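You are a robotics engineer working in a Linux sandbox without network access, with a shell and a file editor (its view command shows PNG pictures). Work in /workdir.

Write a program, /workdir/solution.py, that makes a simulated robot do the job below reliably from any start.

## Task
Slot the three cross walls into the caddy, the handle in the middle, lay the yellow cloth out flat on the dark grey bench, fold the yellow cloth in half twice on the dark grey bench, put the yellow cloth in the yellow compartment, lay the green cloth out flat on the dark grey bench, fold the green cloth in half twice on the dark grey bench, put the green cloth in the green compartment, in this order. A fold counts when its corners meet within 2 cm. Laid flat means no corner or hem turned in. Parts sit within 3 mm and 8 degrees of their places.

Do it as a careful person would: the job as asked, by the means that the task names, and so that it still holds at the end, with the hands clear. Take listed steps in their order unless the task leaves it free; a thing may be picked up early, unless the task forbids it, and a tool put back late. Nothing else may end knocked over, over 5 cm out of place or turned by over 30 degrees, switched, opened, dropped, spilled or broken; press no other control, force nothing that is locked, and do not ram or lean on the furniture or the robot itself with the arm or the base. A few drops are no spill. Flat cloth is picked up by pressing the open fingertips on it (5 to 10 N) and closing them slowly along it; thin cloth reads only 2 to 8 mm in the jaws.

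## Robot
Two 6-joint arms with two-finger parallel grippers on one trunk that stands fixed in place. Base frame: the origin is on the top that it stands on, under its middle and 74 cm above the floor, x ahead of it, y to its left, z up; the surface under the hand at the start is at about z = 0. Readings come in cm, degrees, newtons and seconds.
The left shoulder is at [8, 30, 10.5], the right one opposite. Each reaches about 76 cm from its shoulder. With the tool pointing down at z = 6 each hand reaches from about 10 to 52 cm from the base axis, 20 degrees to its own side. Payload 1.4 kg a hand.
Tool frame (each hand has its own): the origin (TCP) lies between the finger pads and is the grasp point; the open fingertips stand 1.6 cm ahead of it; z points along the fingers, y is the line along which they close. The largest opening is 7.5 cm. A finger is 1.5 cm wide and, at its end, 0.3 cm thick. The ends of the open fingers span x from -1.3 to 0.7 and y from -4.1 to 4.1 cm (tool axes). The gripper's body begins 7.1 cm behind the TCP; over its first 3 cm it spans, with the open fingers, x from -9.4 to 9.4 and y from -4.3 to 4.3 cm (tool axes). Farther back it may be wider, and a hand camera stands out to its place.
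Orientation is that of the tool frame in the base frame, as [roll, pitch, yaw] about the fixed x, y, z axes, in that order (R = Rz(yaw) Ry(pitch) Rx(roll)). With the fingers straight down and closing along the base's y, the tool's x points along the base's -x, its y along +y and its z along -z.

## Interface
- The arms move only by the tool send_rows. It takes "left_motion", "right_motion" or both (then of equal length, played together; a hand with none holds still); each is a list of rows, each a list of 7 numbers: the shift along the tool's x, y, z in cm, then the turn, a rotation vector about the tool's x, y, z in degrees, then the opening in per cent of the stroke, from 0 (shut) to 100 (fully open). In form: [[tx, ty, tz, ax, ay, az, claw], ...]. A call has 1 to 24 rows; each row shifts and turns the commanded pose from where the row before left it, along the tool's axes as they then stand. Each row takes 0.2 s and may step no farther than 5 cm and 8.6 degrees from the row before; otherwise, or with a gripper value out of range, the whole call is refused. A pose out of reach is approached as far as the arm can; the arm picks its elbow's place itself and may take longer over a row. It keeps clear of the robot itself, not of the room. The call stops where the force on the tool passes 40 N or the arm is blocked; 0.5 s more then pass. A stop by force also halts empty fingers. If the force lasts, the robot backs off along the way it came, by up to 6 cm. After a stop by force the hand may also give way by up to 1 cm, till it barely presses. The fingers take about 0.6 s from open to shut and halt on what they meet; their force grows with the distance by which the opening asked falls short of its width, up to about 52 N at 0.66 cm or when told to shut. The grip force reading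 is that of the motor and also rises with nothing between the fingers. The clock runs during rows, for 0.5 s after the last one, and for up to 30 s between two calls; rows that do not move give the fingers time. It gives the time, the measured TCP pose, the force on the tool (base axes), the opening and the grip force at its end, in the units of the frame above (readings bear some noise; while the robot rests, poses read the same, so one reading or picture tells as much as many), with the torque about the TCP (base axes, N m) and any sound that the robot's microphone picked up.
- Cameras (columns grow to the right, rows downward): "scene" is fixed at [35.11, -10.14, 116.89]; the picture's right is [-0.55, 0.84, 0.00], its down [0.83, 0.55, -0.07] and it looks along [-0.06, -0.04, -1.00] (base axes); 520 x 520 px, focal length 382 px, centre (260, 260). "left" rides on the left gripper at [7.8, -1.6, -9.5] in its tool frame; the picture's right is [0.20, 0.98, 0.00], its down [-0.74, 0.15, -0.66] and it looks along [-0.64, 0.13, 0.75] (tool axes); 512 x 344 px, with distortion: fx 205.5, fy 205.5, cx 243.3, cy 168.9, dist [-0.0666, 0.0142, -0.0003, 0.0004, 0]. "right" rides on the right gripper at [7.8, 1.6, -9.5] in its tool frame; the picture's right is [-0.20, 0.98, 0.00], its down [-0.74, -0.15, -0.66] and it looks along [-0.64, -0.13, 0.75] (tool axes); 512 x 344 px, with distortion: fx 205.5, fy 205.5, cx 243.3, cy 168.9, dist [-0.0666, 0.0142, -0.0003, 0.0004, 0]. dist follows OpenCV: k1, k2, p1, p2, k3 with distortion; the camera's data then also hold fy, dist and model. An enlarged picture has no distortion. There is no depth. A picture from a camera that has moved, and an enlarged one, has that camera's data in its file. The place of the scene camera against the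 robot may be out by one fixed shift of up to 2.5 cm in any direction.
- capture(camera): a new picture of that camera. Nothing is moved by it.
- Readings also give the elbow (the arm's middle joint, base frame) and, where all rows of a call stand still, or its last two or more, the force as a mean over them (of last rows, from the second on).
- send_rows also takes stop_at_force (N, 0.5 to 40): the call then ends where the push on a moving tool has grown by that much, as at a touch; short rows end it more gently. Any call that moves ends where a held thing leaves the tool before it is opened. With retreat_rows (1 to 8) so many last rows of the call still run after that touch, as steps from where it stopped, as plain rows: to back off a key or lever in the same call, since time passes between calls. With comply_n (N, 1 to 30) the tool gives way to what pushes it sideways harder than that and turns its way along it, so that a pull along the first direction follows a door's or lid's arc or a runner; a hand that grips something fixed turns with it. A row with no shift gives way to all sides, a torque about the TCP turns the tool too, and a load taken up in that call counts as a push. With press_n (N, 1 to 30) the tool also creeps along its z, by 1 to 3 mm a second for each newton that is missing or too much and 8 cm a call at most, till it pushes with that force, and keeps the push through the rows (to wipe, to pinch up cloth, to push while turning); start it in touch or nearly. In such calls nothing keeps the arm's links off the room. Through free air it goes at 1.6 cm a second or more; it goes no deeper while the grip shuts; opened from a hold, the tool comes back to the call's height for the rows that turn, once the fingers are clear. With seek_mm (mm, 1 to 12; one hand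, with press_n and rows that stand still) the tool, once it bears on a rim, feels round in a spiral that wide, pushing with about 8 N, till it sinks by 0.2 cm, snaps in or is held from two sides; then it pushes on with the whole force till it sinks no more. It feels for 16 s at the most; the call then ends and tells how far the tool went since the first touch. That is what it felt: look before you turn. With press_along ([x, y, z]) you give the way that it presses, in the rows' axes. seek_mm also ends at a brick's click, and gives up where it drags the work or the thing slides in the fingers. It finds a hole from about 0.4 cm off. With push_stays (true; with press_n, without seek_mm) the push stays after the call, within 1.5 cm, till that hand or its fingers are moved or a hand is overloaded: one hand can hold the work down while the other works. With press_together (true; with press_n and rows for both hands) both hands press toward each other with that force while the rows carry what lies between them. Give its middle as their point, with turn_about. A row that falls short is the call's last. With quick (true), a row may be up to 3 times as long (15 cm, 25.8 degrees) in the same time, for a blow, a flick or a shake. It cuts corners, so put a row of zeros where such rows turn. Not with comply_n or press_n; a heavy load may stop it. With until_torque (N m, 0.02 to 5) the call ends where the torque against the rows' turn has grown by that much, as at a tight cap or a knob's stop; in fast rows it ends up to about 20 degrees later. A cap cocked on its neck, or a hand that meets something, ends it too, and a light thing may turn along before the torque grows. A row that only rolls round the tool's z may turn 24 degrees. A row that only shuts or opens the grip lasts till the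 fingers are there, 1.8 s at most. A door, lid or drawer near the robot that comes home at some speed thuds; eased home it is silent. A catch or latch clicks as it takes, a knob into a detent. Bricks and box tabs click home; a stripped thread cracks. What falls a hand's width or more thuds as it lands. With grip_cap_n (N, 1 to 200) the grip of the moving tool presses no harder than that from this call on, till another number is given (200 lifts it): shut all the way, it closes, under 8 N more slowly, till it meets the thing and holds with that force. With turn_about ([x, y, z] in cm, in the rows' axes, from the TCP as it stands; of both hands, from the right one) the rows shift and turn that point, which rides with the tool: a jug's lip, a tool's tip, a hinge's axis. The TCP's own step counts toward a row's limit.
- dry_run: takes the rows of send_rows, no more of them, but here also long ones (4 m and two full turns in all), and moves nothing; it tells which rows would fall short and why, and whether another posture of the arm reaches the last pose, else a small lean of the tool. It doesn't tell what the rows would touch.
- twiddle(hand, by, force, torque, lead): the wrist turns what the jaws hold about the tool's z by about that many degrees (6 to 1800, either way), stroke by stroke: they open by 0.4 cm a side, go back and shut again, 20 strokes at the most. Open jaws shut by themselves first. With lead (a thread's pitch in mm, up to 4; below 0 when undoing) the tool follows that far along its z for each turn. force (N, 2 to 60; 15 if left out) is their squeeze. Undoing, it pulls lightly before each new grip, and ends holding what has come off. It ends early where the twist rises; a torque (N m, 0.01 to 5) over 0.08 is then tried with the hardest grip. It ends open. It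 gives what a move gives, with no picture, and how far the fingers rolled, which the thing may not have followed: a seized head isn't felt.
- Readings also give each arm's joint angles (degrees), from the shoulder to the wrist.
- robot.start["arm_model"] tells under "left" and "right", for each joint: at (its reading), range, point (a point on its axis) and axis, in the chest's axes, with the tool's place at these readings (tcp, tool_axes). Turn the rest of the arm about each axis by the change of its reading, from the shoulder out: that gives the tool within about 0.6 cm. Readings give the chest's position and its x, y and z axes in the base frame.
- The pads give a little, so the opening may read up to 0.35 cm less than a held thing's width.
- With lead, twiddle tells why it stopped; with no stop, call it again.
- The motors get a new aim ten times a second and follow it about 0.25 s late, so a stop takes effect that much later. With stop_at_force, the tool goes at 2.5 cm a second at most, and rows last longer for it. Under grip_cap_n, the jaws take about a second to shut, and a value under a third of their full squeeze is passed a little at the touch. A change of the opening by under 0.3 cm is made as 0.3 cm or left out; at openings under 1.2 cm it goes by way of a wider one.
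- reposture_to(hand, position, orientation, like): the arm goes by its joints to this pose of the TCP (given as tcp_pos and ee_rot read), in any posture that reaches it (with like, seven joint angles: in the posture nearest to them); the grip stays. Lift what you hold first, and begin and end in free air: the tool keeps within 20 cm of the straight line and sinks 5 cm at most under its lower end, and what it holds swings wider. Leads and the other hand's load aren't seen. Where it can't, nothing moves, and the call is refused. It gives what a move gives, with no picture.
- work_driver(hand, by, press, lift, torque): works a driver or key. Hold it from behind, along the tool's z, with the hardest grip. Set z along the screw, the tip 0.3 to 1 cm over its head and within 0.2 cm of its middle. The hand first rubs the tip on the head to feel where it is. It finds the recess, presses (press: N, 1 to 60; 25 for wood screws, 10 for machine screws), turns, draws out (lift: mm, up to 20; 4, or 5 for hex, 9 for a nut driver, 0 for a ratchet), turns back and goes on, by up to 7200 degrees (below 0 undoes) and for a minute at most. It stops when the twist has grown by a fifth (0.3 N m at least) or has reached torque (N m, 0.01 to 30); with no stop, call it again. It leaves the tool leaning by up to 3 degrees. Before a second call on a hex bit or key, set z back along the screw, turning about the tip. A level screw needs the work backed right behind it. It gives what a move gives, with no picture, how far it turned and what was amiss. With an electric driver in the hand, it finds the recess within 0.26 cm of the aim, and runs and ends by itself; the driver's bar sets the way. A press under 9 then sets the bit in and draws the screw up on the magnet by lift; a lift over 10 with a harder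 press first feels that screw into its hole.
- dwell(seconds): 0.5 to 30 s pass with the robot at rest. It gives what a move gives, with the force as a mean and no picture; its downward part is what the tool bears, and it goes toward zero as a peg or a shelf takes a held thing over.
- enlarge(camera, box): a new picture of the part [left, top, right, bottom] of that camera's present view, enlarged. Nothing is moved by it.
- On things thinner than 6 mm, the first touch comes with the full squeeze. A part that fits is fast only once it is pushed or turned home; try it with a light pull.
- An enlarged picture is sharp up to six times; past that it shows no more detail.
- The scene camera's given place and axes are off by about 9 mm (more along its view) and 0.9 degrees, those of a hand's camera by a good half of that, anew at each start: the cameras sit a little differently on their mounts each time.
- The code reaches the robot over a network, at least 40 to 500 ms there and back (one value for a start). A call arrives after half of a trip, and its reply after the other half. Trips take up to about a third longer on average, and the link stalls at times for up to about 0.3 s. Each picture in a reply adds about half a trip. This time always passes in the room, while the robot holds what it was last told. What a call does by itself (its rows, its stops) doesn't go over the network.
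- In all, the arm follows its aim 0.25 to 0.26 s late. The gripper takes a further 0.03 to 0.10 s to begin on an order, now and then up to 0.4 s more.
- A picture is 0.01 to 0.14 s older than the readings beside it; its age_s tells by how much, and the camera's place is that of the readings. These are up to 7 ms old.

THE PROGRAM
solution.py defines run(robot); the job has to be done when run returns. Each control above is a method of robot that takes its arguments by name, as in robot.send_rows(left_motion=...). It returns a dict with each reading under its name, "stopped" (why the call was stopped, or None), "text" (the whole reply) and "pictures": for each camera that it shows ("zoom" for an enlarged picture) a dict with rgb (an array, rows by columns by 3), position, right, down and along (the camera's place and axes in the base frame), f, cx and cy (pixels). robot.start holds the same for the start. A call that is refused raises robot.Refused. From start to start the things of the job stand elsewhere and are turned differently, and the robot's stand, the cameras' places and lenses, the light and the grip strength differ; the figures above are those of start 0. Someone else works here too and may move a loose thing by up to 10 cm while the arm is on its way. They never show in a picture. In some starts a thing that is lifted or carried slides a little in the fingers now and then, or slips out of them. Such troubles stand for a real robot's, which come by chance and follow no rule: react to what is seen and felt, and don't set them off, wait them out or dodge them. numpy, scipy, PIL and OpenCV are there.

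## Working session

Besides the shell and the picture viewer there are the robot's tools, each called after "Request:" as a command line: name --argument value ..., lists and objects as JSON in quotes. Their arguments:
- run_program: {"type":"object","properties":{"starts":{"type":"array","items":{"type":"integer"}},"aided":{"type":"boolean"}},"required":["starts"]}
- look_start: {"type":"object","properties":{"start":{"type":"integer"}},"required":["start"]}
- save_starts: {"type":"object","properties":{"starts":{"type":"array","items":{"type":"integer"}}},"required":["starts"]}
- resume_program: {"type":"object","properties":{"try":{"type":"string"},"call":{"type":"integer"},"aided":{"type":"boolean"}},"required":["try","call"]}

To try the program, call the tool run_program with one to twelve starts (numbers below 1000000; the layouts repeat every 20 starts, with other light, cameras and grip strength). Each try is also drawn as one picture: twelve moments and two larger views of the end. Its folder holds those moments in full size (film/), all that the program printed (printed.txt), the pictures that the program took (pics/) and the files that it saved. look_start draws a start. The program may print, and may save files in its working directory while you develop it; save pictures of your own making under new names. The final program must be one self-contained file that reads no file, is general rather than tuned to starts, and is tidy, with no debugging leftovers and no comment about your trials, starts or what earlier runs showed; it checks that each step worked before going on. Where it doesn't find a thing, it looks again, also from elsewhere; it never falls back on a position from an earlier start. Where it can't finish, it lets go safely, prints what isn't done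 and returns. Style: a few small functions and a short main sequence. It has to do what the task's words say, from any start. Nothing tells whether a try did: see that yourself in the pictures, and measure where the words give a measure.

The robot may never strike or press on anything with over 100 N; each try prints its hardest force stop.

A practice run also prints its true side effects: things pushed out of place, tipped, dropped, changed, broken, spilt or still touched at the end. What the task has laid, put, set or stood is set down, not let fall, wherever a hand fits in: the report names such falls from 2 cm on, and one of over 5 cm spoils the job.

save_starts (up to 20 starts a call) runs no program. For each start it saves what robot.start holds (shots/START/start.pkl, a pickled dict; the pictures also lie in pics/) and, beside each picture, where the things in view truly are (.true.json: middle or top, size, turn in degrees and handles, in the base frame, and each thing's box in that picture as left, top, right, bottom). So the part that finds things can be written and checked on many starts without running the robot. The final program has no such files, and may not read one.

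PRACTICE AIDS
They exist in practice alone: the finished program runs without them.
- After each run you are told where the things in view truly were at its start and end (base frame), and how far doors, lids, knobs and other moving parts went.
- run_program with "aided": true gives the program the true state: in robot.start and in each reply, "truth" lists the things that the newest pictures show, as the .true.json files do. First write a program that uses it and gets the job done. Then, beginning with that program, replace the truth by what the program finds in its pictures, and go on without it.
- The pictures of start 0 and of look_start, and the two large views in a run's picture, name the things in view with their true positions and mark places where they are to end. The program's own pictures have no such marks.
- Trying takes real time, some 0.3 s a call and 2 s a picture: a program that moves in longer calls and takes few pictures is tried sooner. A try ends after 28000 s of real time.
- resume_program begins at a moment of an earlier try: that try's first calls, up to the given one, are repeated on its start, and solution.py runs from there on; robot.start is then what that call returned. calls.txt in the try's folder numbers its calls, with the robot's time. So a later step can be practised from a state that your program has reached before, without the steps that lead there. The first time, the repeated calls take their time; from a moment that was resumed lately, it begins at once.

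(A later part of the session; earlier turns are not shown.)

```bash
cd /workdir; ls; wc -l src/*; cat mk.sh; cat src/a_head.py src/b_arm.py
```

```text
calfit.pkl
dev.py
e1.py
e10.py
e11.py
e12.py
e13.py
e14.py
e15.py
e2.py
e3.py
e4.py
e5.py
e6.py
e7.py
e8.py
e9.py
ed.py
geo.py
kin.py
last.sh
lg.sh
lib.py
lib0.py
mk.sh
mock.py
mont.py
old
pics
runs
shots
solution.py
src
start0
t1.py
t10.py
t11.py
t12.py
t13.py
t14.py
t15.py
t16.py
t17.py
t2.py
t3.py
t4.py
t5.py
t6.py
t7.py
t8.py
t9.py
v
   97 src/a_head.py
  211 src/b_arm.py
   99 src/c_view.py
  231 src/d_fit.py
   67 src/e_calibrate.py
   77 src/f_cell.py
  165 src/g_walls.py
  225 src/h_cloth.py
   72 src/z_dev.py
 1244 total
cd /workdir; cat src/[a-y]_*.py src/z_dev.py $1 > solution.py
"""Slot the cross walls into the caddy, then fold both cloths twice and put each in its compartment.

Lengths are in cm and angles in degrees, in the robot's base frame.
"""
import copy
import itertools

import cv2
import numpy as np
from scipy import ndimage, optimize
from scipy.spatial.transform import Rotation

X, Y, UP = np.eye(3)


class Trouble(Exception):
    """A step that cannot be done or did not work."""


class Stopped(Trouble):
    """A move that the robot cut short."""


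class Lost(Trouble):
    """A thing that is not where it was thought to be."""


class Slipped(Stopped):
    """A held thing left the fingers."""


def unit(v):
    return np.asarray(v, float) / max(np.linalg.norm(v), 1e-9)


def heading(deg):
    return np.array([np.cos(np.radians(deg)), np.sin(np.radians(deg)), 0.])


def bearing(v):
    return np.degrees(np.arctan2(v[1], v[0]))


def wrap(deg, period=360):
    return (deg + period / 2) % period - period / 2


def at(p, z=0.):
    return np.array([p[0], p[1], z], float)


def dist(p, q):
    return float(np.hypot(p[0] - q[0], p[1] - q[1]))


def turn(vector):
    return Rotation.from_rotvec(vector, degrees=True).as_matrix()


def turn_of(matrix):
    return Rotation.from_matrix(matrix).as_rotvec(degrees=True)


def tool(yaw, lean=0.):
    """Tool axes with the fingers leaning by `lean` toward `yaw`, the camera behind them."""
    c, s = np.cos(np.radians(lean)), np.sin(np.radians(lean))
    ahead = heading(yaw)
    return np.column_stack([-c * ahead - s * UP, np.cross(UP, ahead), s * ahead - c * UP])


ORIGIN = np.zeros(3), np.eye(3)


def carried(pose, start, end):
    """Where a pose (point, axes) gets to when it rides along from pose `start` to pose `end`."""
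    twist = end[1] @ start[1].T
    return end[0] + twist @ (pose[0] - start[0]), twist @ pose[1]


def raised(pose, by):
    return pose[0] + by * UP, pose[1]


class Placed:
    """Something with an `origin` and `axes`."""

    @property
    def pose(self):
        return self.origin, self.axes

    def placed(self, origin, axes):
        other = copy.copy(self)
        other.origin, other.axes = np.array(origin, float), axes
        return other

    def carried(self, start, end):
        return self.placed(*carried(self.pose, start, end))


# ---------------------------------------------------------------- arms

LINKS = np.array([26.4, 25.22, 7.4])
SHOULDER, HAND, HAND_OFFSET, TIP, STROKE, ELBOW_BEND = 2., 16.63, 4.4, 1.6, 7.5, 13.77
JOINT_LOW = np.array([-145, -88, ELBOW_BEND, -88, -88, -118])
JOINT_HIGH = np.array([145, 118, 175, 88, 88, 118])
SAG = np.array([[0, 0, 0], [.13, .08, .03], [0, .06, .02], [0, 0, .25], [0, 0, 0], [0, 0, 0]])


def link_angles(q):
    return np.radians([q[1], q[1] + q[2] - ELBOW_BEND, q[1] + q[2] + q[3]])


def forward(base, q):
    """The fingertip point and tool axes at these joint angles."""
    angles = link_angles(q)
    wrist = base + (SHOULDER + LINKS @ np.sin(angles)) * heading(q[0]) + LINKS @ np.cos(angles) * UP
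    axes = turn(q[0] * UP) @ Rotation.from_euler('YXZ', [q[1] + q[2] + q[3], -q[4], q[5]], degrees=True).as_matrix()
    return wrist + axes @ [HAND_OFFSET, 0, HAND + TIP], axes


def inverse(base, tip, axes):
    """The joint angles for a pose; a point too far away gives a straight elbow."""
    upper, fore, link = LINKS
    z, wrist = axes[:, 2], tip - axes @ [HAND_OFFSET, 0, HAND + TIP] - base
    out = unit(at(wrist))
    pitch = np.arctan2(z @ out, z[2]) % (2 * np.pi)
    a, b = wrist @ out - SHOULDER - link * np.sin(pitch), wrist[2] - link * np.cos(pitch)
    elbow = np.arccos(np.clip((a * a + b * b - upper ** 2 - fore ** 2) / (2 * upper * fore), -1, 1))
    shoulder = np.arctan2(a, b) - np.arctan2(fore * np.sin(elbow), upper + fore * np.cos(elbow))
    x = np.cos(pitch) * out - np.sin(pitch) * UP
    q = np.degrees([np.arctan2(out[1], out[0]), shoulder, elbow, pitch - shoulder - elbow,
                    np.arcsin(z[1] * out[0] - z[0] * out[1]), np.arctan2(-axes[:, 1] @ x, axes[:, 0] @ x)])
    return q + [0, 0, ELBOW_BEND, -ELBOW_BEND, 0, 0]


def trailing(q, side):
    """How far each joint stays behind its command: by its load, and by its friction in the way it turns."""
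    reach = LINKS @ np.sin(link_angles(q))
    return (np.array([.12 * side, -.13 - .006 * reach, -.04, 0, .007 * q[4], .14 * side]),
            np.array([.33, .1 + .029 * reach, .92, .95, .95, .82]))


class Arm:
    """One arm. A pose is (fingertip point, tool axes) as it truly is, once `error` has been measured."""

    def __init__(self, robot, name):
        self.robot, self.name, self.reply = robot, name, robot.start
        self.side = 1 if name == 'left' else -1
        self.base = np.array([6., 30. * self.side, 10.5])
        self.error = np.zeros(15)  # joint offsets, shift of the base, shift and turn of the camera
        self.opening = self.width
        self.eye = View(robot.start['pictures'][name]).carried(self.reading, ORIGIN)
        self.anchor()

    def read(self, what):
        return np.array(self.reply[f'{self.name}_{what}'])

    @property
    def width(self):
        return float(self.read('gripper_width'))

    @property
    def reading(self):
        axes = Rotation.from_euler('xyz', self.read('ee_rot'), degrees=True).as_matrix()
        return self.read('tcp_pos') + TIP * axes[:, 2], axes

    @property
    def pose(self):
        return self.true(self.reading)

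    def true(self, reading):
        q = inverse(self.base, *reading)
        return forward(self.base + self.error[6:9], q + self.error[:6] + SAG @ np.sin(link_angles(q)))

    def joints(self, tip, axes):
        """What the joints read at a true pose."""
        q = inverse(self.base + self.error[6:9], tip, axes)
        return q - self.error[:6] - SAG @ np.sin(link_angles(q))

    def margin(self, tip, axes):
        """Degrees left to the nearest joint limit."""
        q = self.joints(tip, axes)
        return min((q - JOINT_LOW).min(), (JOINT_HIGH - q).min(), q[2] - ELBOW_BEND - 10)

    def anchor(self):
        """Make the commanded pose a known one: the present pose."""
        tip, axes = self.command = self.reading
        self.aim, self.lead = self.pose, np.zeros(6)
        try:
            self.reply = self.robot.reposture_to(
                hand=self.name, position=(tip - TIP * axes[:, 2]).tolist(),
                orientation=Rotation.from_matrix(axes).as_euler('xyz', degrees=True).tolist())
        except self.robot.Refused:
            pass

    def attitude(self, tip, axes):
        """The tool's lean outward, lean sideways and roll, as seen from the arm's base."""
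        local = turn([0, -180, 0]) @ turn(-bearing(tip - self.base) * UP) @ axes
        return Rotation.from_matrix(local).as_euler('YXZ', degrees=True) * [-1, 1, 1]

    def reaching(self, tip, attitude):
        """The pose with this attitude, leant farther out and rolled back where the joints need it."""
        out, side, roll = attitude
        while out < 80:
            axes = turn(bearing(tip - self.base) * UP) @ Rotation.from_euler(
                'YXZ', [180 - out, side, roll], degrees=True).as_matrix()
            q = self.joints(tip, axes)
            if abs(q[5]) > JOINT_HIGH[5] - 2 and abs(roll) > 1:
                roll -= np.sign(roll)
            elif q[3] > JOINT_HIGH[3] - 2 or q[2] < ELBOW_BEND + 12:
                out += .5
            elif self.margin(tip, axes) > 1.9:
                return tip, axes
            else:
                break
        raise Trouble(f'the {self.name} hand cannot reach {tip.round(1)}')

    def between(self, start, end, count):
        """Poses and openings along the straight line between two stops."""
        a, b = self.attitude(*start[:2]), self.attitude(*end[:2])
        return [(*self.reaching(start[0] + t * (end[0] - start[0]), a + t * (b - a)), start[2] + t * (end[2] - start[2]))
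                for t in np.arange(1, count + 1) / count]

    def row(self, q):
        """The row that takes the commanded pose to these joint readings."""
        (p, a), (r, b) = self.command, forward(self.base, np.clip(q, JOINT_LOW + .5, JOINT_HIGH - .5))
        self.command = r, b
        shift = a.T @ (r - TIP * b[:, 2] - p + TIP * a[:, 2])
        return [*shift.tolist(), *turn_of(a.T @ b).tolist(), float(np.clip(100 * self.opening / STROKE, 0, 100))]

    def rows(self, poses):
        """Rows through the poses; each joint is led by its dead band in the way it turns."""
        rows, last = [], self.joints(*self.aim)
        for tip, axes, self.opening in poses:
            q = self.joints(tip, axes)
            load, band = trailing(q, self.side)
            self.lead = self.lead + np.clip(np.clip(self.lead + 8 * (q - last), -band, band) - self.lead, -1, 1)
            rows.append(self.row(q + load + self.lead))
            last, self.aim = q, (tip, axes)
        return rows

    def move(self, *stops, **how):
        drive({self: stops}, **how)

    def route(self, tip, axes, height, opening=None):
        """Stops that lead up to `height`, round the arm's base and down to the pose."""
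        start = self.aim[0]
        ends = np.array([[dist(p, self.base), bearing(p - self.base), *self.attitude(p, a)]
                         for p, a in (self.aim, (tip, axes))])
        stops = [(at(start, max(start[2], height)),)]
        for t in (1 / 3, 2 / 3, 1):
            radius, angle, *attitude = ends[0] + t * (ends[1] - ends[0])
            z = max(height, start[2] + t * (tip[2] - start[2]))
            stops.append((*self.reaching(at(self.base + radius * heading(angle), z), attitude), opening))
        return stops + [(tip, axes)]


def send(rows, **options):
    """Play rows for one arm or both; a stop leaves the commanded pose unknown, so it is set anew."""
    arms = list(rows)
    for i in range(0, len(rows[arms[0]]), 24):
        reply = arms[0].robot.send_rows(**{a.name + '_motion': rows[a][i:i + 24] for a in arms}, **options)
        for arm in arms:
            arm.reply = reply
        if reply['stopped'] or 'out of reach' in reply['text']:
            for arm in arms:
                arm.opening = rows[arm][i][6] * STROKE / 100
                arm.anchor()
            why = str(reply['stopped'] or 'a pose was out of reach')
            raise (Slipped if 'left the tool' in why else Stopped)(why)


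def drive(plans, step=3.4, spin=6., grip=2.5, **options):
    """Move arms together through stops (tip, axes, opening); None keeps what was before."""
    paths = {arm: [(*arm.aim, arm.opening)] for arm in plans}
    for stops in itertools.zip_longest(*plans.values(), fillvalue=()):
        ends = {arm: tuple(old if new is None else new for old, new in zip(paths[arm][-1], (*stop, None, None, None)))
                for arm, stop in zip(plans, stops)}
        count = 1
        while True:
            legs = {arm: arm.between(paths[arm][-1], ends[arm], count) for arm in plans}
            need = max(max(np.linalg.norm(b[0] - a[0]) / step, np.linalg.norm(turn_of(a[1].T @ b[1])) / spin,
                           abs(b[2] - a[2]) / grip)
                       for arm in plans for a, b in zip(paths[arm][-1:] + legs[arm], legs[arm]))
            if need <= 1.001 or count > 150:
                break
            count = int(np.ceil(count * need - .001))
        for arm in plans:
            paths[arm] += legs[arm]
    send({arm: arm.rows(paths[arm][1:]) for arm in plans}, **options)


def settle(*arms, within=.15, tries=3):
    """Work the arms, in free air, up to the poses they were aimed at."""
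    for _ in range(tries):
        rows = {}
        for arm in arms:
            off, twist = arm.aim[0] - arm.pose[0], turn_of(arm.aim[1] @ arm.pose[1].T)
            if np.linalg.norm(off) < within and np.linalg.norm(twist) < 4 * within:
                continue
            goal, now, start = arm.joints(*arm.aim), arm.joints(*arm.pose), inverse(arm.base, *arm.command)
            load, band = trailing(goal, arm.side)
            lag, way = start - now - load, np.sign(goal - now)
            arm.lead = np.where(abs(goal - now) > .12, way * np.clip(way * lag, band, 2.2 * band), .5 * lag)
            rows[arm] = [arm.row(start + t * (goal + load + arm.lead - start)) for t in (.5, 1, 1)]
        if not rows:
            return
        send(rows)
```

```bash
cd /workdir; cat src/c_view.py src/h_cloth.py src/z_dev.py e15.py e9.py
```

```text
# ---------------------------------------------------------------- cameras


class View(Placed):
    """A picture and its camera."""

    def __init__(self, picture):
        self.rgb = np.ascontiguousarray(picture['rgb'], np.uint8)
        self.origin = np.array(picture['position'], float)
        self.axes = Rotation.from_matrix(np.column_stack([picture[k] for k in ('right', 'down', 'along')])).as_matrix()
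        self.focal = np.array([picture['f'], picture.get('fy', picture['f'])], float)
        self.centre = np.array([picture['cx'], picture['cy']], float) - .5
        self.lens = np.array(picture.get('dist', np.zeros(5)), float)
        self.size = np.array(self.rgb.shape[1::-1])

    def bend(self, q):
        """Lens distortion of normalised picture points."""
        k1, k2, p1, p2, k3 = self.lens
        x, y = q[..., 0], q[..., 1]
        r = np.minimum(x * x + y * y, 4)
        return np.stack([x * k + 2 * p1 * x * y + p2 * (r + 2 * x * x), y * k + p1 * (r + 2 * y * y) + 2 * p2 * x * y], -1)

    def pixels(self, points):
        local = (np.asarray(points) - self.origin) @ self.axes
        return self.centre + self.focal * self.bend(local[..., :2] / np.maximum(local[..., 2:], 1e-3))

    def rays(self, pixels):
        goal = q = (np.asarray(pixels) - self.centre) / self.focal
        for _ in range(12):
            q = q + goal - self.bend(q)
        return np.concatenate([q, np.ones_like(q[..., :1])], -1) @ self.axes.T

    def ground(self, pixels, z=0.):
        rays = self.rays(pixels)
        return self.origin + rays * (z - self.origin[2]) / rays[..., 2:]

    def holds(self, pixels, border=1):
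        return ((pixels >= border) & (pixels <= self.size - 1 - border)).all(-1)

    def sample(self, points, image=None):
        """The colours (or the values of `image`) seen at a two-dimensional array of points."""
        pixels = np.clip(self.pixels(points), -9, 9999).astype(np.float32)
        return cv2.remap(self.rgb if image is None else image, pixels[..., 0], pixels[..., 1], cv2.INTER_LINEAR)


def true_eye(arm):
    """The hand's camera as it truly sits on the tool."""
    return arm.eye.carried(ORIGIN, (arm.error[9:12], turn(arm.error[12:])))


def reading_of(arm, view):
    """What the arm read when its camera took this picture."""
    return carried(ORIGIN, arm.eye.pose, view.pose)


def mounted(arm, view):
    """A hand camera's picture, with the camera where it truly was."""
    return view.placed(*true_eye(arm).carried(ORIGIN, arm.true(reading_of(arm, view))).pose)


def capture(robot, camera):
    return View(robot.capture(camera=camera)['pictures'][camera])


def enlarge(robot, camera, view, points):
    """A new picture of the part of `view` that holds the points."""
    pixels = view.pixels(points).reshape(-1, 2)
    half = np.clip((np.ptp(pixels, axis=0) / view.size).max() / 2, 1 / 12, 1 / 2) * view.size
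    middle = np.clip((pixels.min(0) + pixels.max(0)) / 2, half, view.size - half)
    box = [int(round(v)) for v in (*(middle - half), *(middle + half))]
    return View(robot.enlarge(camera=camera, box=box)['pictures']['zoom'])


def look(arm, points=None):
    """A new picture from the hand, enlarged round the points."""
    if points is None:
        return mounted(arm, capture(arm.robot, arm.name))
    eye = true_eye(arm).carried(ORIGIN, arm.pose)
    return enlarge(arm.robot, arm.name, eye, points).carried(arm.eye.carried(ORIGIN, arm.reading).pose, eye.pose)


def viewpoint(arm, points, merit, leans=(10, 25, 40), clear=0.):
    """A pose on the arm's own side from which its camera shows the points, along a line of sight of high `merit`."""
    middle, found = points.mean(0), []
    for radius, angle, height in itertools.product(range(20, 51, 5), range(-110, 111, 10), (11, 18)):
        tip = at(arm.base + radius * heading(angle), height)
        if tip[1] * arm.side < 11 or dist(tip, (0, 0)) < 22 or min(dist(tip, p) for p in points) < clear:
            continue
        for lean, skew in itertools.product(leans, (-50, -25, 0, 25, 50)):
            pose = tip, tool(bearing(middle - tip) + skew, lean)
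            view = arm.eye.carried(ORIGIN, pose)
            pixels, way = view.pixels(points), middle - view.origin
            shown = view.holds(pixels, 10) & (pixels[:, 1] < np.clip(abs(pixels[:, 0] - view.centre[0]) + 90, 125, 230))
            if dist(view.origin, arm.base) > 13:
                found.append((shown.mean() + merit(unit(way)) - np.linalg.norm(way) / 100, len(found), pose))
    return next(pose for _, _, pose in sorted(found, reverse=True) if arm.margin(*pose) > 6)


# ---------------------------------------------------------------- seeing the cloths

SIDE, CELL = 28.2, .2
DIAGONALS = np.array([[1, 1, 0], [-1, 1, 0], [-1, -1, 0], [1, -1, 0.]])


class Patch(Placed):
    """A cloth's outline, with the rectangle round it, whose x lies within 45 degrees of `toward`."""

    def __init__(self, points, toward):
        self.points, self.area = points, len(points) * CELL ** 2
        middle, _, angle = cv2.minAreaRect(np.float32(points[:, :2]))
        self.angle = toward + wrap(angle - toward, 90)
        self.origin, self.axes = at(middle), turn(self.angle * UP)
        local = (points - self.origin) @ self.axes
        self.size = np.ptp(local, axis=0)[:2] + CELL
        reach = local @ DIAGONALS.T
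        self.corners = np.array([points[r > r.max() - CELL].mean(0) for r in reach.T]) + CELL / 2 * DIAGONALS @ self.axes.T

    def chord(self, point, way):
        """Where the line through `point` along `way` enters and leaves the cloth."""
        along = (self.points - point)[abs((self.points - point) @ np.cross(UP, way)) < 1] @ way
        return point + along.min() * way, point + along.max() * way


def cloth_patch(cell, view, colour, toward):
    """The largest patch of this colour on the bench, or None."""
    grid = ground_grid((-25, -102), (62, 2), CELL, .15)
    mask = view.sample(grid, tints(view)[colour]) > .5
    for body in (cell.caddy, cell.rest):
        mask &= ~within((grid - body.origin) @ body.axes, *(body.high.max(0)[:2] + 1.2)).astype(bool)
    labels, count = ndimage.label(ndimage.binary_opening(mask, iterations=2))
    sizes = np.bincount(labels.ravel(), minlength=2)[1:]
    if sizes.max() * CELL ** 2 < 40:
        return None
    return Patch(at([0, 0], -.15) + grid[ndimage.binary_fill_holes(labels == 1 + sizes.argmax())], toward)


def see_cloth(cell, colour, expected, toward=0.):
    """The cloth from above, with the arms out of the way of the place where it is expected."""
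    for _ in range(3):
        if expected[1] < -42:
            cell.stand_aside(right=35, radius=36)
        else:
            cell.stand_aside()
        around = expected + 24 * DIAGONALS
        view = cell.overhead(None if expected[1] < -42 else around)
        patch = cloth_patch(cell, view, colour, toward) or cloth_patch(cell, cell.overhead(), colour, toward)
        if patch is None:
            expected = at([30, -85 - expected[1]])
        elif (patch.origin[1] < -42) == (expected[1] < -42):
            note(f'  see {colour} at {patch.origin[:2]} {patch.angle:.1f} size {patch.size} area {patch.area:.0f} {true_cloth(cell, colour, patch)}')  # dev
            keep_patch(view, patch)  # dev
            return patch
        else:
            expected = patch.origin
    raise Trouble(f'the {colour} cloth was not found')


# ---------------------------------------------------------------- handling the cloths

PINCH, PRESS = 5.5, 8.


def least_lean(arm, stops):
    """The least lean at which the hand reaches all stops (point, yaw), or None."""
    return next((lean for lean in range(0, 41, 5) if all(arm.margin(p, tool(yaw, lean)) > 7 for p, yaw in stops)), None)


def press(spots):
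    """Bring open fingertips down on the bench at a pose for each arm, till both fingers of each hand bear."""
    drive({arm: [raised(pose, 2)] for arm, pose in spots.items()}, step=2)
    settle(*spots, within=.15, tries=2)
    drive({arm: [raised(pose, -.3 - (dist(pose[0], arm.base) / 50) ** 2)] for arm, pose in spots.items()}, step=.8)
    rolls, last = dict.fromkeys(spots, 1.2), dict.fromkeys(spots, 0.)
    for _ in range(7):
        plans = {}
        for arm in spots:
            (tip, axes), axis = arm.aim, unit(np.cross(UP, arm.aim[1][:, 1]))
            moment, lack = arm.read('moment') @ axis, PRESS - arm.read('wrist_force')[2]
            log(arm, f'level {moment:.2f}')  # dev
            roll = np.sign(moment) * (abs(moment) > .016 * PINCH and rolls[arm] > .4)
            rolls[arm] /= 2 if roll * last[arm] < 0 else 1
            if roll or lack > 2.5:
                sink = np.clip(lack * (dist(tip, arm.base) / 120) ** 2, .03, .5)
                plans[arm], last[arm] = [(tip - sink * UP, turn(roll * rolls[arm] * axis) @ axes)], roll or last[arm]
        if not plans:
            break
        drive(plans)


def gather(arms):
    """Shut the fingers slowly along the bench."""
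    openings = [*np.linspace(PINCH, 1.3, 8)[1:], 0]
    for rows in ([[0, 0, .011 * (-1) ** i, 0, 0, 0, 100 * w / STROKE] for i, w in enumerate(openings)], [[0] * 7]):
        reply = arms[0].robot.send_rows(**{arm.name + '_motion': rows for arm in arms})
    for arm in arms:
        arm.reply, arm.opening = reply, 0
        log(arm, 'pinched')  # dev


class Ridge:
    """A line across a cloth, which the left hand holds at its start and the right hand at its end."""

    def __init__(self, cell, start, end, stances):
        self.arms, self.middle, self.angle = cell.arms, (start + end) / 2, bearing(end - start)
        self.hands = [(-arm.side * dist(start, end) / 2 * X + abs(lean) / 90 * UP, tool(yaw, lean))
                      for arm, (yaw, lean) in zip(self.arms, stances)]

    def poses(self, middle, angle, tilt=0., apart=0.):
        """The hands' poses with the ridge at this place and angle, tilted the way it is laid down."""
        frame = middle, turn(angle * UP) @ turn(tilt * X)
        return {arm: carried((tip - arm.side * apart * X, axes), ORIGIN, frame) for arm, (tip, axes) in zip(self.arms, self.hands)}

    def move(self, *stops, opening=None, **how):
        poses = [self.poses(*stop) for stop in stops]
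        drive({arm: [(*pose[arm], opening) for pose in poses] for arm in self.arms}, **how)

    def pinch(self):
        over = self.poses(self.middle + 8 * UP, self.angle, apart=4)
        drive({arm: arm.route(*arm.reaching(pose[0], arm.attitude(*pose)), 10, PINCH) for arm, pose in over.items()})
        press(self.poses(self.middle, self.angle))
        gather(self.arms)

    def lay(self, end, angle, tilts, *lift):
        """Lift the ridge by these stops till the cloth hangs, lay it down toward `end`, and let go."""
        way = heading(angle - 90)
        stops = [(end - back * way + height * UP, angle, tilts[1] + (tilts[0] - tilts[1]) * back / 14.5)
                 for back, height in ((14.5, 13.3), (10, 9.2), (5, 4.7), (1.5, 1.8), (0, 1))]
        self.move((self.middle + 2.5 * UP, self.angle), *lift, stops[0], step=1.5, spin=4)
        for arm in self.arms: log(arm, 'hung'); keep_image(look(arm).rgb, 'h')  # dev
        note('   hung', true_cloth(cell_of(self), DEV['colour']))  # dev
        self.move(*stops[1:], step=1.2)
        for arm in self.arms: log(arm, 'laid'); keep_image(look(arm).rgb, 'l')  # dev
        note('   laid', true_cloth(cell_of(self), DEV['colour']))  # dev
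        self.move((end + 1.2 * UP, angle, tilts[1]), opening=2.2, grip=.8)
        self.move((end + 1.5 * way + 3.5 * UP, angle, tilts[1]), (end + way + 9 * UP, angle, tilts[1], 3), step=1.2)


def fold_place(cell):
    return at([cell.right.base[0] + 26, cell.caddy.origin[1] - 18 - SIDE / 2])


def trail(patch, grip, path):
    """How far a cloth turns that is drawn along `path` by the point `grip`, given from its middle."""
    turned = 0.
    for step in np.diff(path, axis=0):
        turned += np.degrees(np.cross(turn(turned * UP) @ grip, step)[2] / (patch.size @ patch.size / 14 + grip @ grip))
    return turned


def slide(cell, patch, goal, angle):
    """Draw the cloth to the goal by a fingertip, pressed on where that turns it to `angle` on the way."""
    arm, way, found = cell.right, unit(goal - patch.origin), []
    for x, y, quarter in itertools.product(np.linspace(-11, 11, 23), np.linspace(-11, 11, 23), (-90, 0, 90)):
        grip, by = patch.axes @ [x, y, 0], wrap(angle - patch.angle, 90) + quarter
        if grip @ way > 5 and abs(by) < 60:
            path = np.linspace(patch.origin + grip, goal + turn(by * UP) @ grip, 10)
            found.append((abs(trail(patch, grip, path) - by) + abs(by) / 5 - grip @ way, len(found), path, by))
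    _, _, path, by = min(found)
    outward = [(p, bearing(p - arm.base)) for p in path]
    lean = least_lean(arm, [(p + z * UP, yaw) for p, yaw in outward for z in (-1, 2)])
    note(f' slide {patch.origin} -> {goal} by {by:.0f} cost {min(found)[0]:.0f} path {path[0]} {path[-1]} lean {lean}')  # dev
    if lean is None:
        raise Trouble('the cloth is out of reach')
    poses = [(p - (.3 + (dist(p, arm.base) / 55) ** 2) * UP, tool(yaw, lean)) for p, yaw in outward]
    arm.move(*arm.route(at(path[0], 2), poses[0][1], 9, 0))
    arm.move(poses[0], step=.8)
    log(arm, 'on')  # dev
    arm.move(*poses[1:], step=1.8)
    log(arm, 'slid')  # dev
    arm.move((at(path[-1], 6),), step=2)


def lay_flat(cell, colour):
    """Bring the cloth, flat and square, to where both hands reach it."""
    goal, expected = fold_place(cell), at([25, -62])
    for _ in range(5):
        patch = see_cloth(cell, colour, expected)
        if dist(patch.origin, goal) < 3.5 and -20 < patch.angle < 4:
            return patch
        expected = goal if patch.origin[0] > goal[0] - 6 else at([goal[0], patch.origin[1] + 4])
        slide(cell, patch, expected, -8)
    raise Trouble(f'the {colour} cloth could not be laid flat')


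def fold_once(cell, colour, patch):
    left, right = patch.corners[:2].mean(0), patch.corners[2:].mean(0)
    across = unit(right - left)
    start, end = patch.chord(left, across)
    lean = max(least_lean(cell.left, [(start + 2 * across + 2.5 * UP, bearing(across))]), 10)
    ridge = Ridge(cell, start + 2 * across, end - 2 * across, [(0, lean), (180, 10)])
    place = at([cell.right.base[0] + 23.5, cell.caddy.origin[1] - 24.5])
    note(f' fold once {start} {end} lean {lean}')  # dev
    ridge.pinch()
    ridge.lay(place, -125, (42, 8), (ridge.middle + [2, 0, 10], ridge.angle, 20))
    return see_cloth(cell, colour, patch.origin, -35)


def fold_twice(cell, colour, patch):
    a, b = patch.corners[[0, 3]]
    across = np.cross(unit(a - b), UP)
    start, end = patch.chord((a + b) / 2, across)
    ridge = Ridge(cell, start + 1.6 * across, end - 2.6 * across, [(0, 30), (0, -20)])
    place = at([cell.right.base[0] + 21, cell.caddy.origin[1] - 25])
    note(f' fold twice {start} {end}')  # dev
    ridge.pinch()
    ridge.lay(place, -90, (22, 15), (ridge.middle + [0, 3, 8], ridge.angle - 25, 8))
    return see_cloth(cell, colour, patch.origin)


def put_in(cell, colour, patch):
    start, end = patch.corners[1:3]
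    across = unit(end - start)
    nose = patch.chord(patch.origin, np.cross(UP, across))[0]
    ridge = Ridge(cell, *[nose + .3 * np.cross(UP, across) + side * 5.6 * across for side in (-1, 1)], [(0, 22), (180, 37)])
    middle = cell.caddy.point((1 if colour == 'yellow' else -1) * PITCH / 2, 0, .5)
    angle = wrap(bearing(cell.caddy.axes[:, 0]), 180) - 90
    place = middle + 5.3 * heading(angle - 90)
    note(f' put in {ridge.middle} {ridge.angle} -> {place} {angle}')  # dev
    ridge.pinch()
    ridge.lay(place, angle, (15, 3), (ridge.middle + [4, 3, 11], ridge.angle, 12), (at([place[0] + 14, -12], 19), angle, 15),
              (place + [14, 0, 18.5], angle, 15))
import time, pickle, builtins, traceback
np.set_printoptions(precision=2, suppress=True, linewidth=200)
T0=time.time(); DEV={'n':0,'truth':{},'t':0,'calls':0}
def note(*a): builtins.print(*a,file=open('log.txt','a'))
def A(*v): return np.array(v,float)
class Spy:
    def __init__(s,robot): s.r=robot; s.start=robot.start; s.Refused=robot.Refused; s.see(robot.start)
    def see(s,r):
        if r.get('truth') is not None and r.get('pictures'): DEV['truth']=r['truth']
        DEV['t']=r.get('t',DEV['t'])
    def __getattr__(s,k):
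        def f(**kw):
            DEV['calls']+=1
            r=getattr(s.r,k)(**kw); s.see(r)
            if r.get('stopped'): note('   STOP',DEV['calls'],str(r['stopped'])[:150])
            if 'out of reach' in r.get('text',''): note('   TEXT',DEV['calls'],[l[:500] for l in r['text'].split('\n') if 'reach' in l])
            return r
        return f
def log(a,what=''):
    p,R=a.pose
    note(f"  {what} {a.name[0]} t={DEV['t']} c={DEV['calls']} real={time.time()-T0:.0f} tip={p} d={p-a.aim[0]} dR={turn_of(R@a.aim[1].T).round(1)} F={a.read('wrist_force')} w={a.width}")
def things(name): return [t for t in DEV['truth'] if t['name']==name]
def true_wall(cell,goal):
    W=things('end wall')+things('handle wall'); C=things('cloth caddy')
    if not W or not C: return None
    w=min(W,key=lambda t:dist(t['centre'],goal.origin)); c=C[0]; R=turn(wrap(c['yaw']-90,180)*UP)
    d=(A(*w['centre'])-at(c['centre']))@R; d[0]=wrap(d[0],PITCH); d[2]-=.5+w['size'][2]/2
    return f"{d} yaw {wrap(w['yaw']-c['yaw'],180):.0f} tilt {w['tilt']} z {w['foot_top_z']} caddy {c['centre'][:2]} {c['yaw']}"
def keep_image(im,tag=''):
    DEV['n']+=1; cv2.imwrite(f"k{DEV['n']:03d}_{DEV['calls']}{tag}.jpg",np.ascontiguousarray(im[...,::-1]))
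def keep(v,bodies,others=()):
    im=v.rgb.copy()
    for b in bodies:
        for u in outline(v,b,list(others),.4)[1]:
            x,y=u.round().astype(int); im[y,x]=(255,0,255)
    keep_image(im)
def safe(f,*a,**k):
    try: return f(*a,**k)
    except Trouble as e: note('   TROUBLE',e)
def true_cloth(cell,colour,patch=None):
    T=things(colour+' cloth'); C=things('cloth caddy') or [DEV.get('cad')]
    if not T: return 'unseen'
    c=DEV['cad']=C[0]; t=T[0]
    P=np.array([carried((A(*p),np.eye(3)),(at(c['centre']),turn(wrap(c['yaw']-90,180)*UP)),cell.caddy.pose)[0] for p in t['own_corners']])
    D=sorted(np.linalg.norm(a-b) for a,b in itertools.combinations(P,2))
    s=f"TRUE open {t['lies_open']} top {t['top_z']} d {A(*D).round(1)} corners {' '.join(str(p.round(1)) for p in P)}"
    if patch is not None and D[0]>20: s+=f" err {A(*[min(dist(p,q) for p in P) for q in patch.corners]).round(1)}"
    return s
def keep_patch(v,patch):
    g=ground_grid(patch.origin-22,patch.origin+22,.11)[::-1,::-1]; im=v.sample(g)
    for c in patch.corners: cv2.circle(im,tuple(int(x) for x in ((g[0,0]-c)[1::-1]/.11)),3,(255,0,255),1)
    keep_image(im,'c')
class _P(pickle.Pickler):
    def persistent_id(s,o):
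        if isinstance(o,type) and globals().get(o.__name__) is o: return o.__name__
        if isinstance(o,Spy): return 'ROBOT'
def _new(c): return c.__new__(c)
class _P2(_P):
    def reducer_override(s,o):
        if not isinstance(o,type) and globals().get(type(o).__name__) is type(o): return (object.__new__,(type(o),),o.__dict__)
        return NotImplemented
def mark(cell,name,**extra):
    note(f"## {name} call {DEV['calls']+DEV.get('base',0)} t={DEV['t']}")
    with open(f'cp_{name}.pkl','wb') as f: _P2(f).dump((cell,extra,DEV['calls']+DEV.get('base',0),DEV.get('cad')))
def restore(robot,run,name):
    spy=Spy(robot)
    class U(pickle.Unpickler):
        def persistent_load(s,k): return spy if k=='ROBOT' else globals()[k]
    import glob
    cell,extra,DEV['base'],DEV['cad']=U(open(f'/workdir/runs/{run}/cp_{name}.pkl','rb')).load()
    DEV["cell"]=cell; return cell,extra
def cell_of(r): return DEV['cell']
def run(robot):
    cell,extra=restore(robot,'025_start12','flat'); colour=DEV['colour']='yellow'
    try:
        p=see_cloth(cell,colour,fold_place(cell))
        p=fold_once(cell,colour,p); mark(cell,'once',p=p); p=fold_twice(cell,colour,p); mark(cell,'twice',p=p); put_in(cell,colour,p)
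        cell.stand_aside(); keep_image(cell.overhead(cell.caddy.corners()).rgb,'e'); note(true_cloth(cell,colour))
    except Exception: note(traceback.format_exc())
def run(robot):
    cell=Cell(Spy(robot))
    try:
        survey(cell); cell.find_rest()
        note('rest',cell.rest.origin,things('wall rest')[0]['centre'],things('cloth caddy')[0]['centre'])
        for index in (0,1,-1): mark(cell,f'wall{index}'); slot_wall(cell,index)
        cell.home=cell.rest.pose; mark(cell,'rest')
        move_rest(cell,A(11,cell.caddy.origin[1]-18,0)); note(things('wall rest'))
        mark(cell,'cloth')
        colour=DEV['colour']='yellow'
        p=lay_flat(cell,colour); mark(cell,'flat',p=p); p=fold_once(cell,colour,p); mark(cell,'once',p=p); p=fold_twice(cell,colour,p); mark(cell,'twice',p=p)
        log(cell.right,'end')
    except Exception: note(traceback.format_exc())
```

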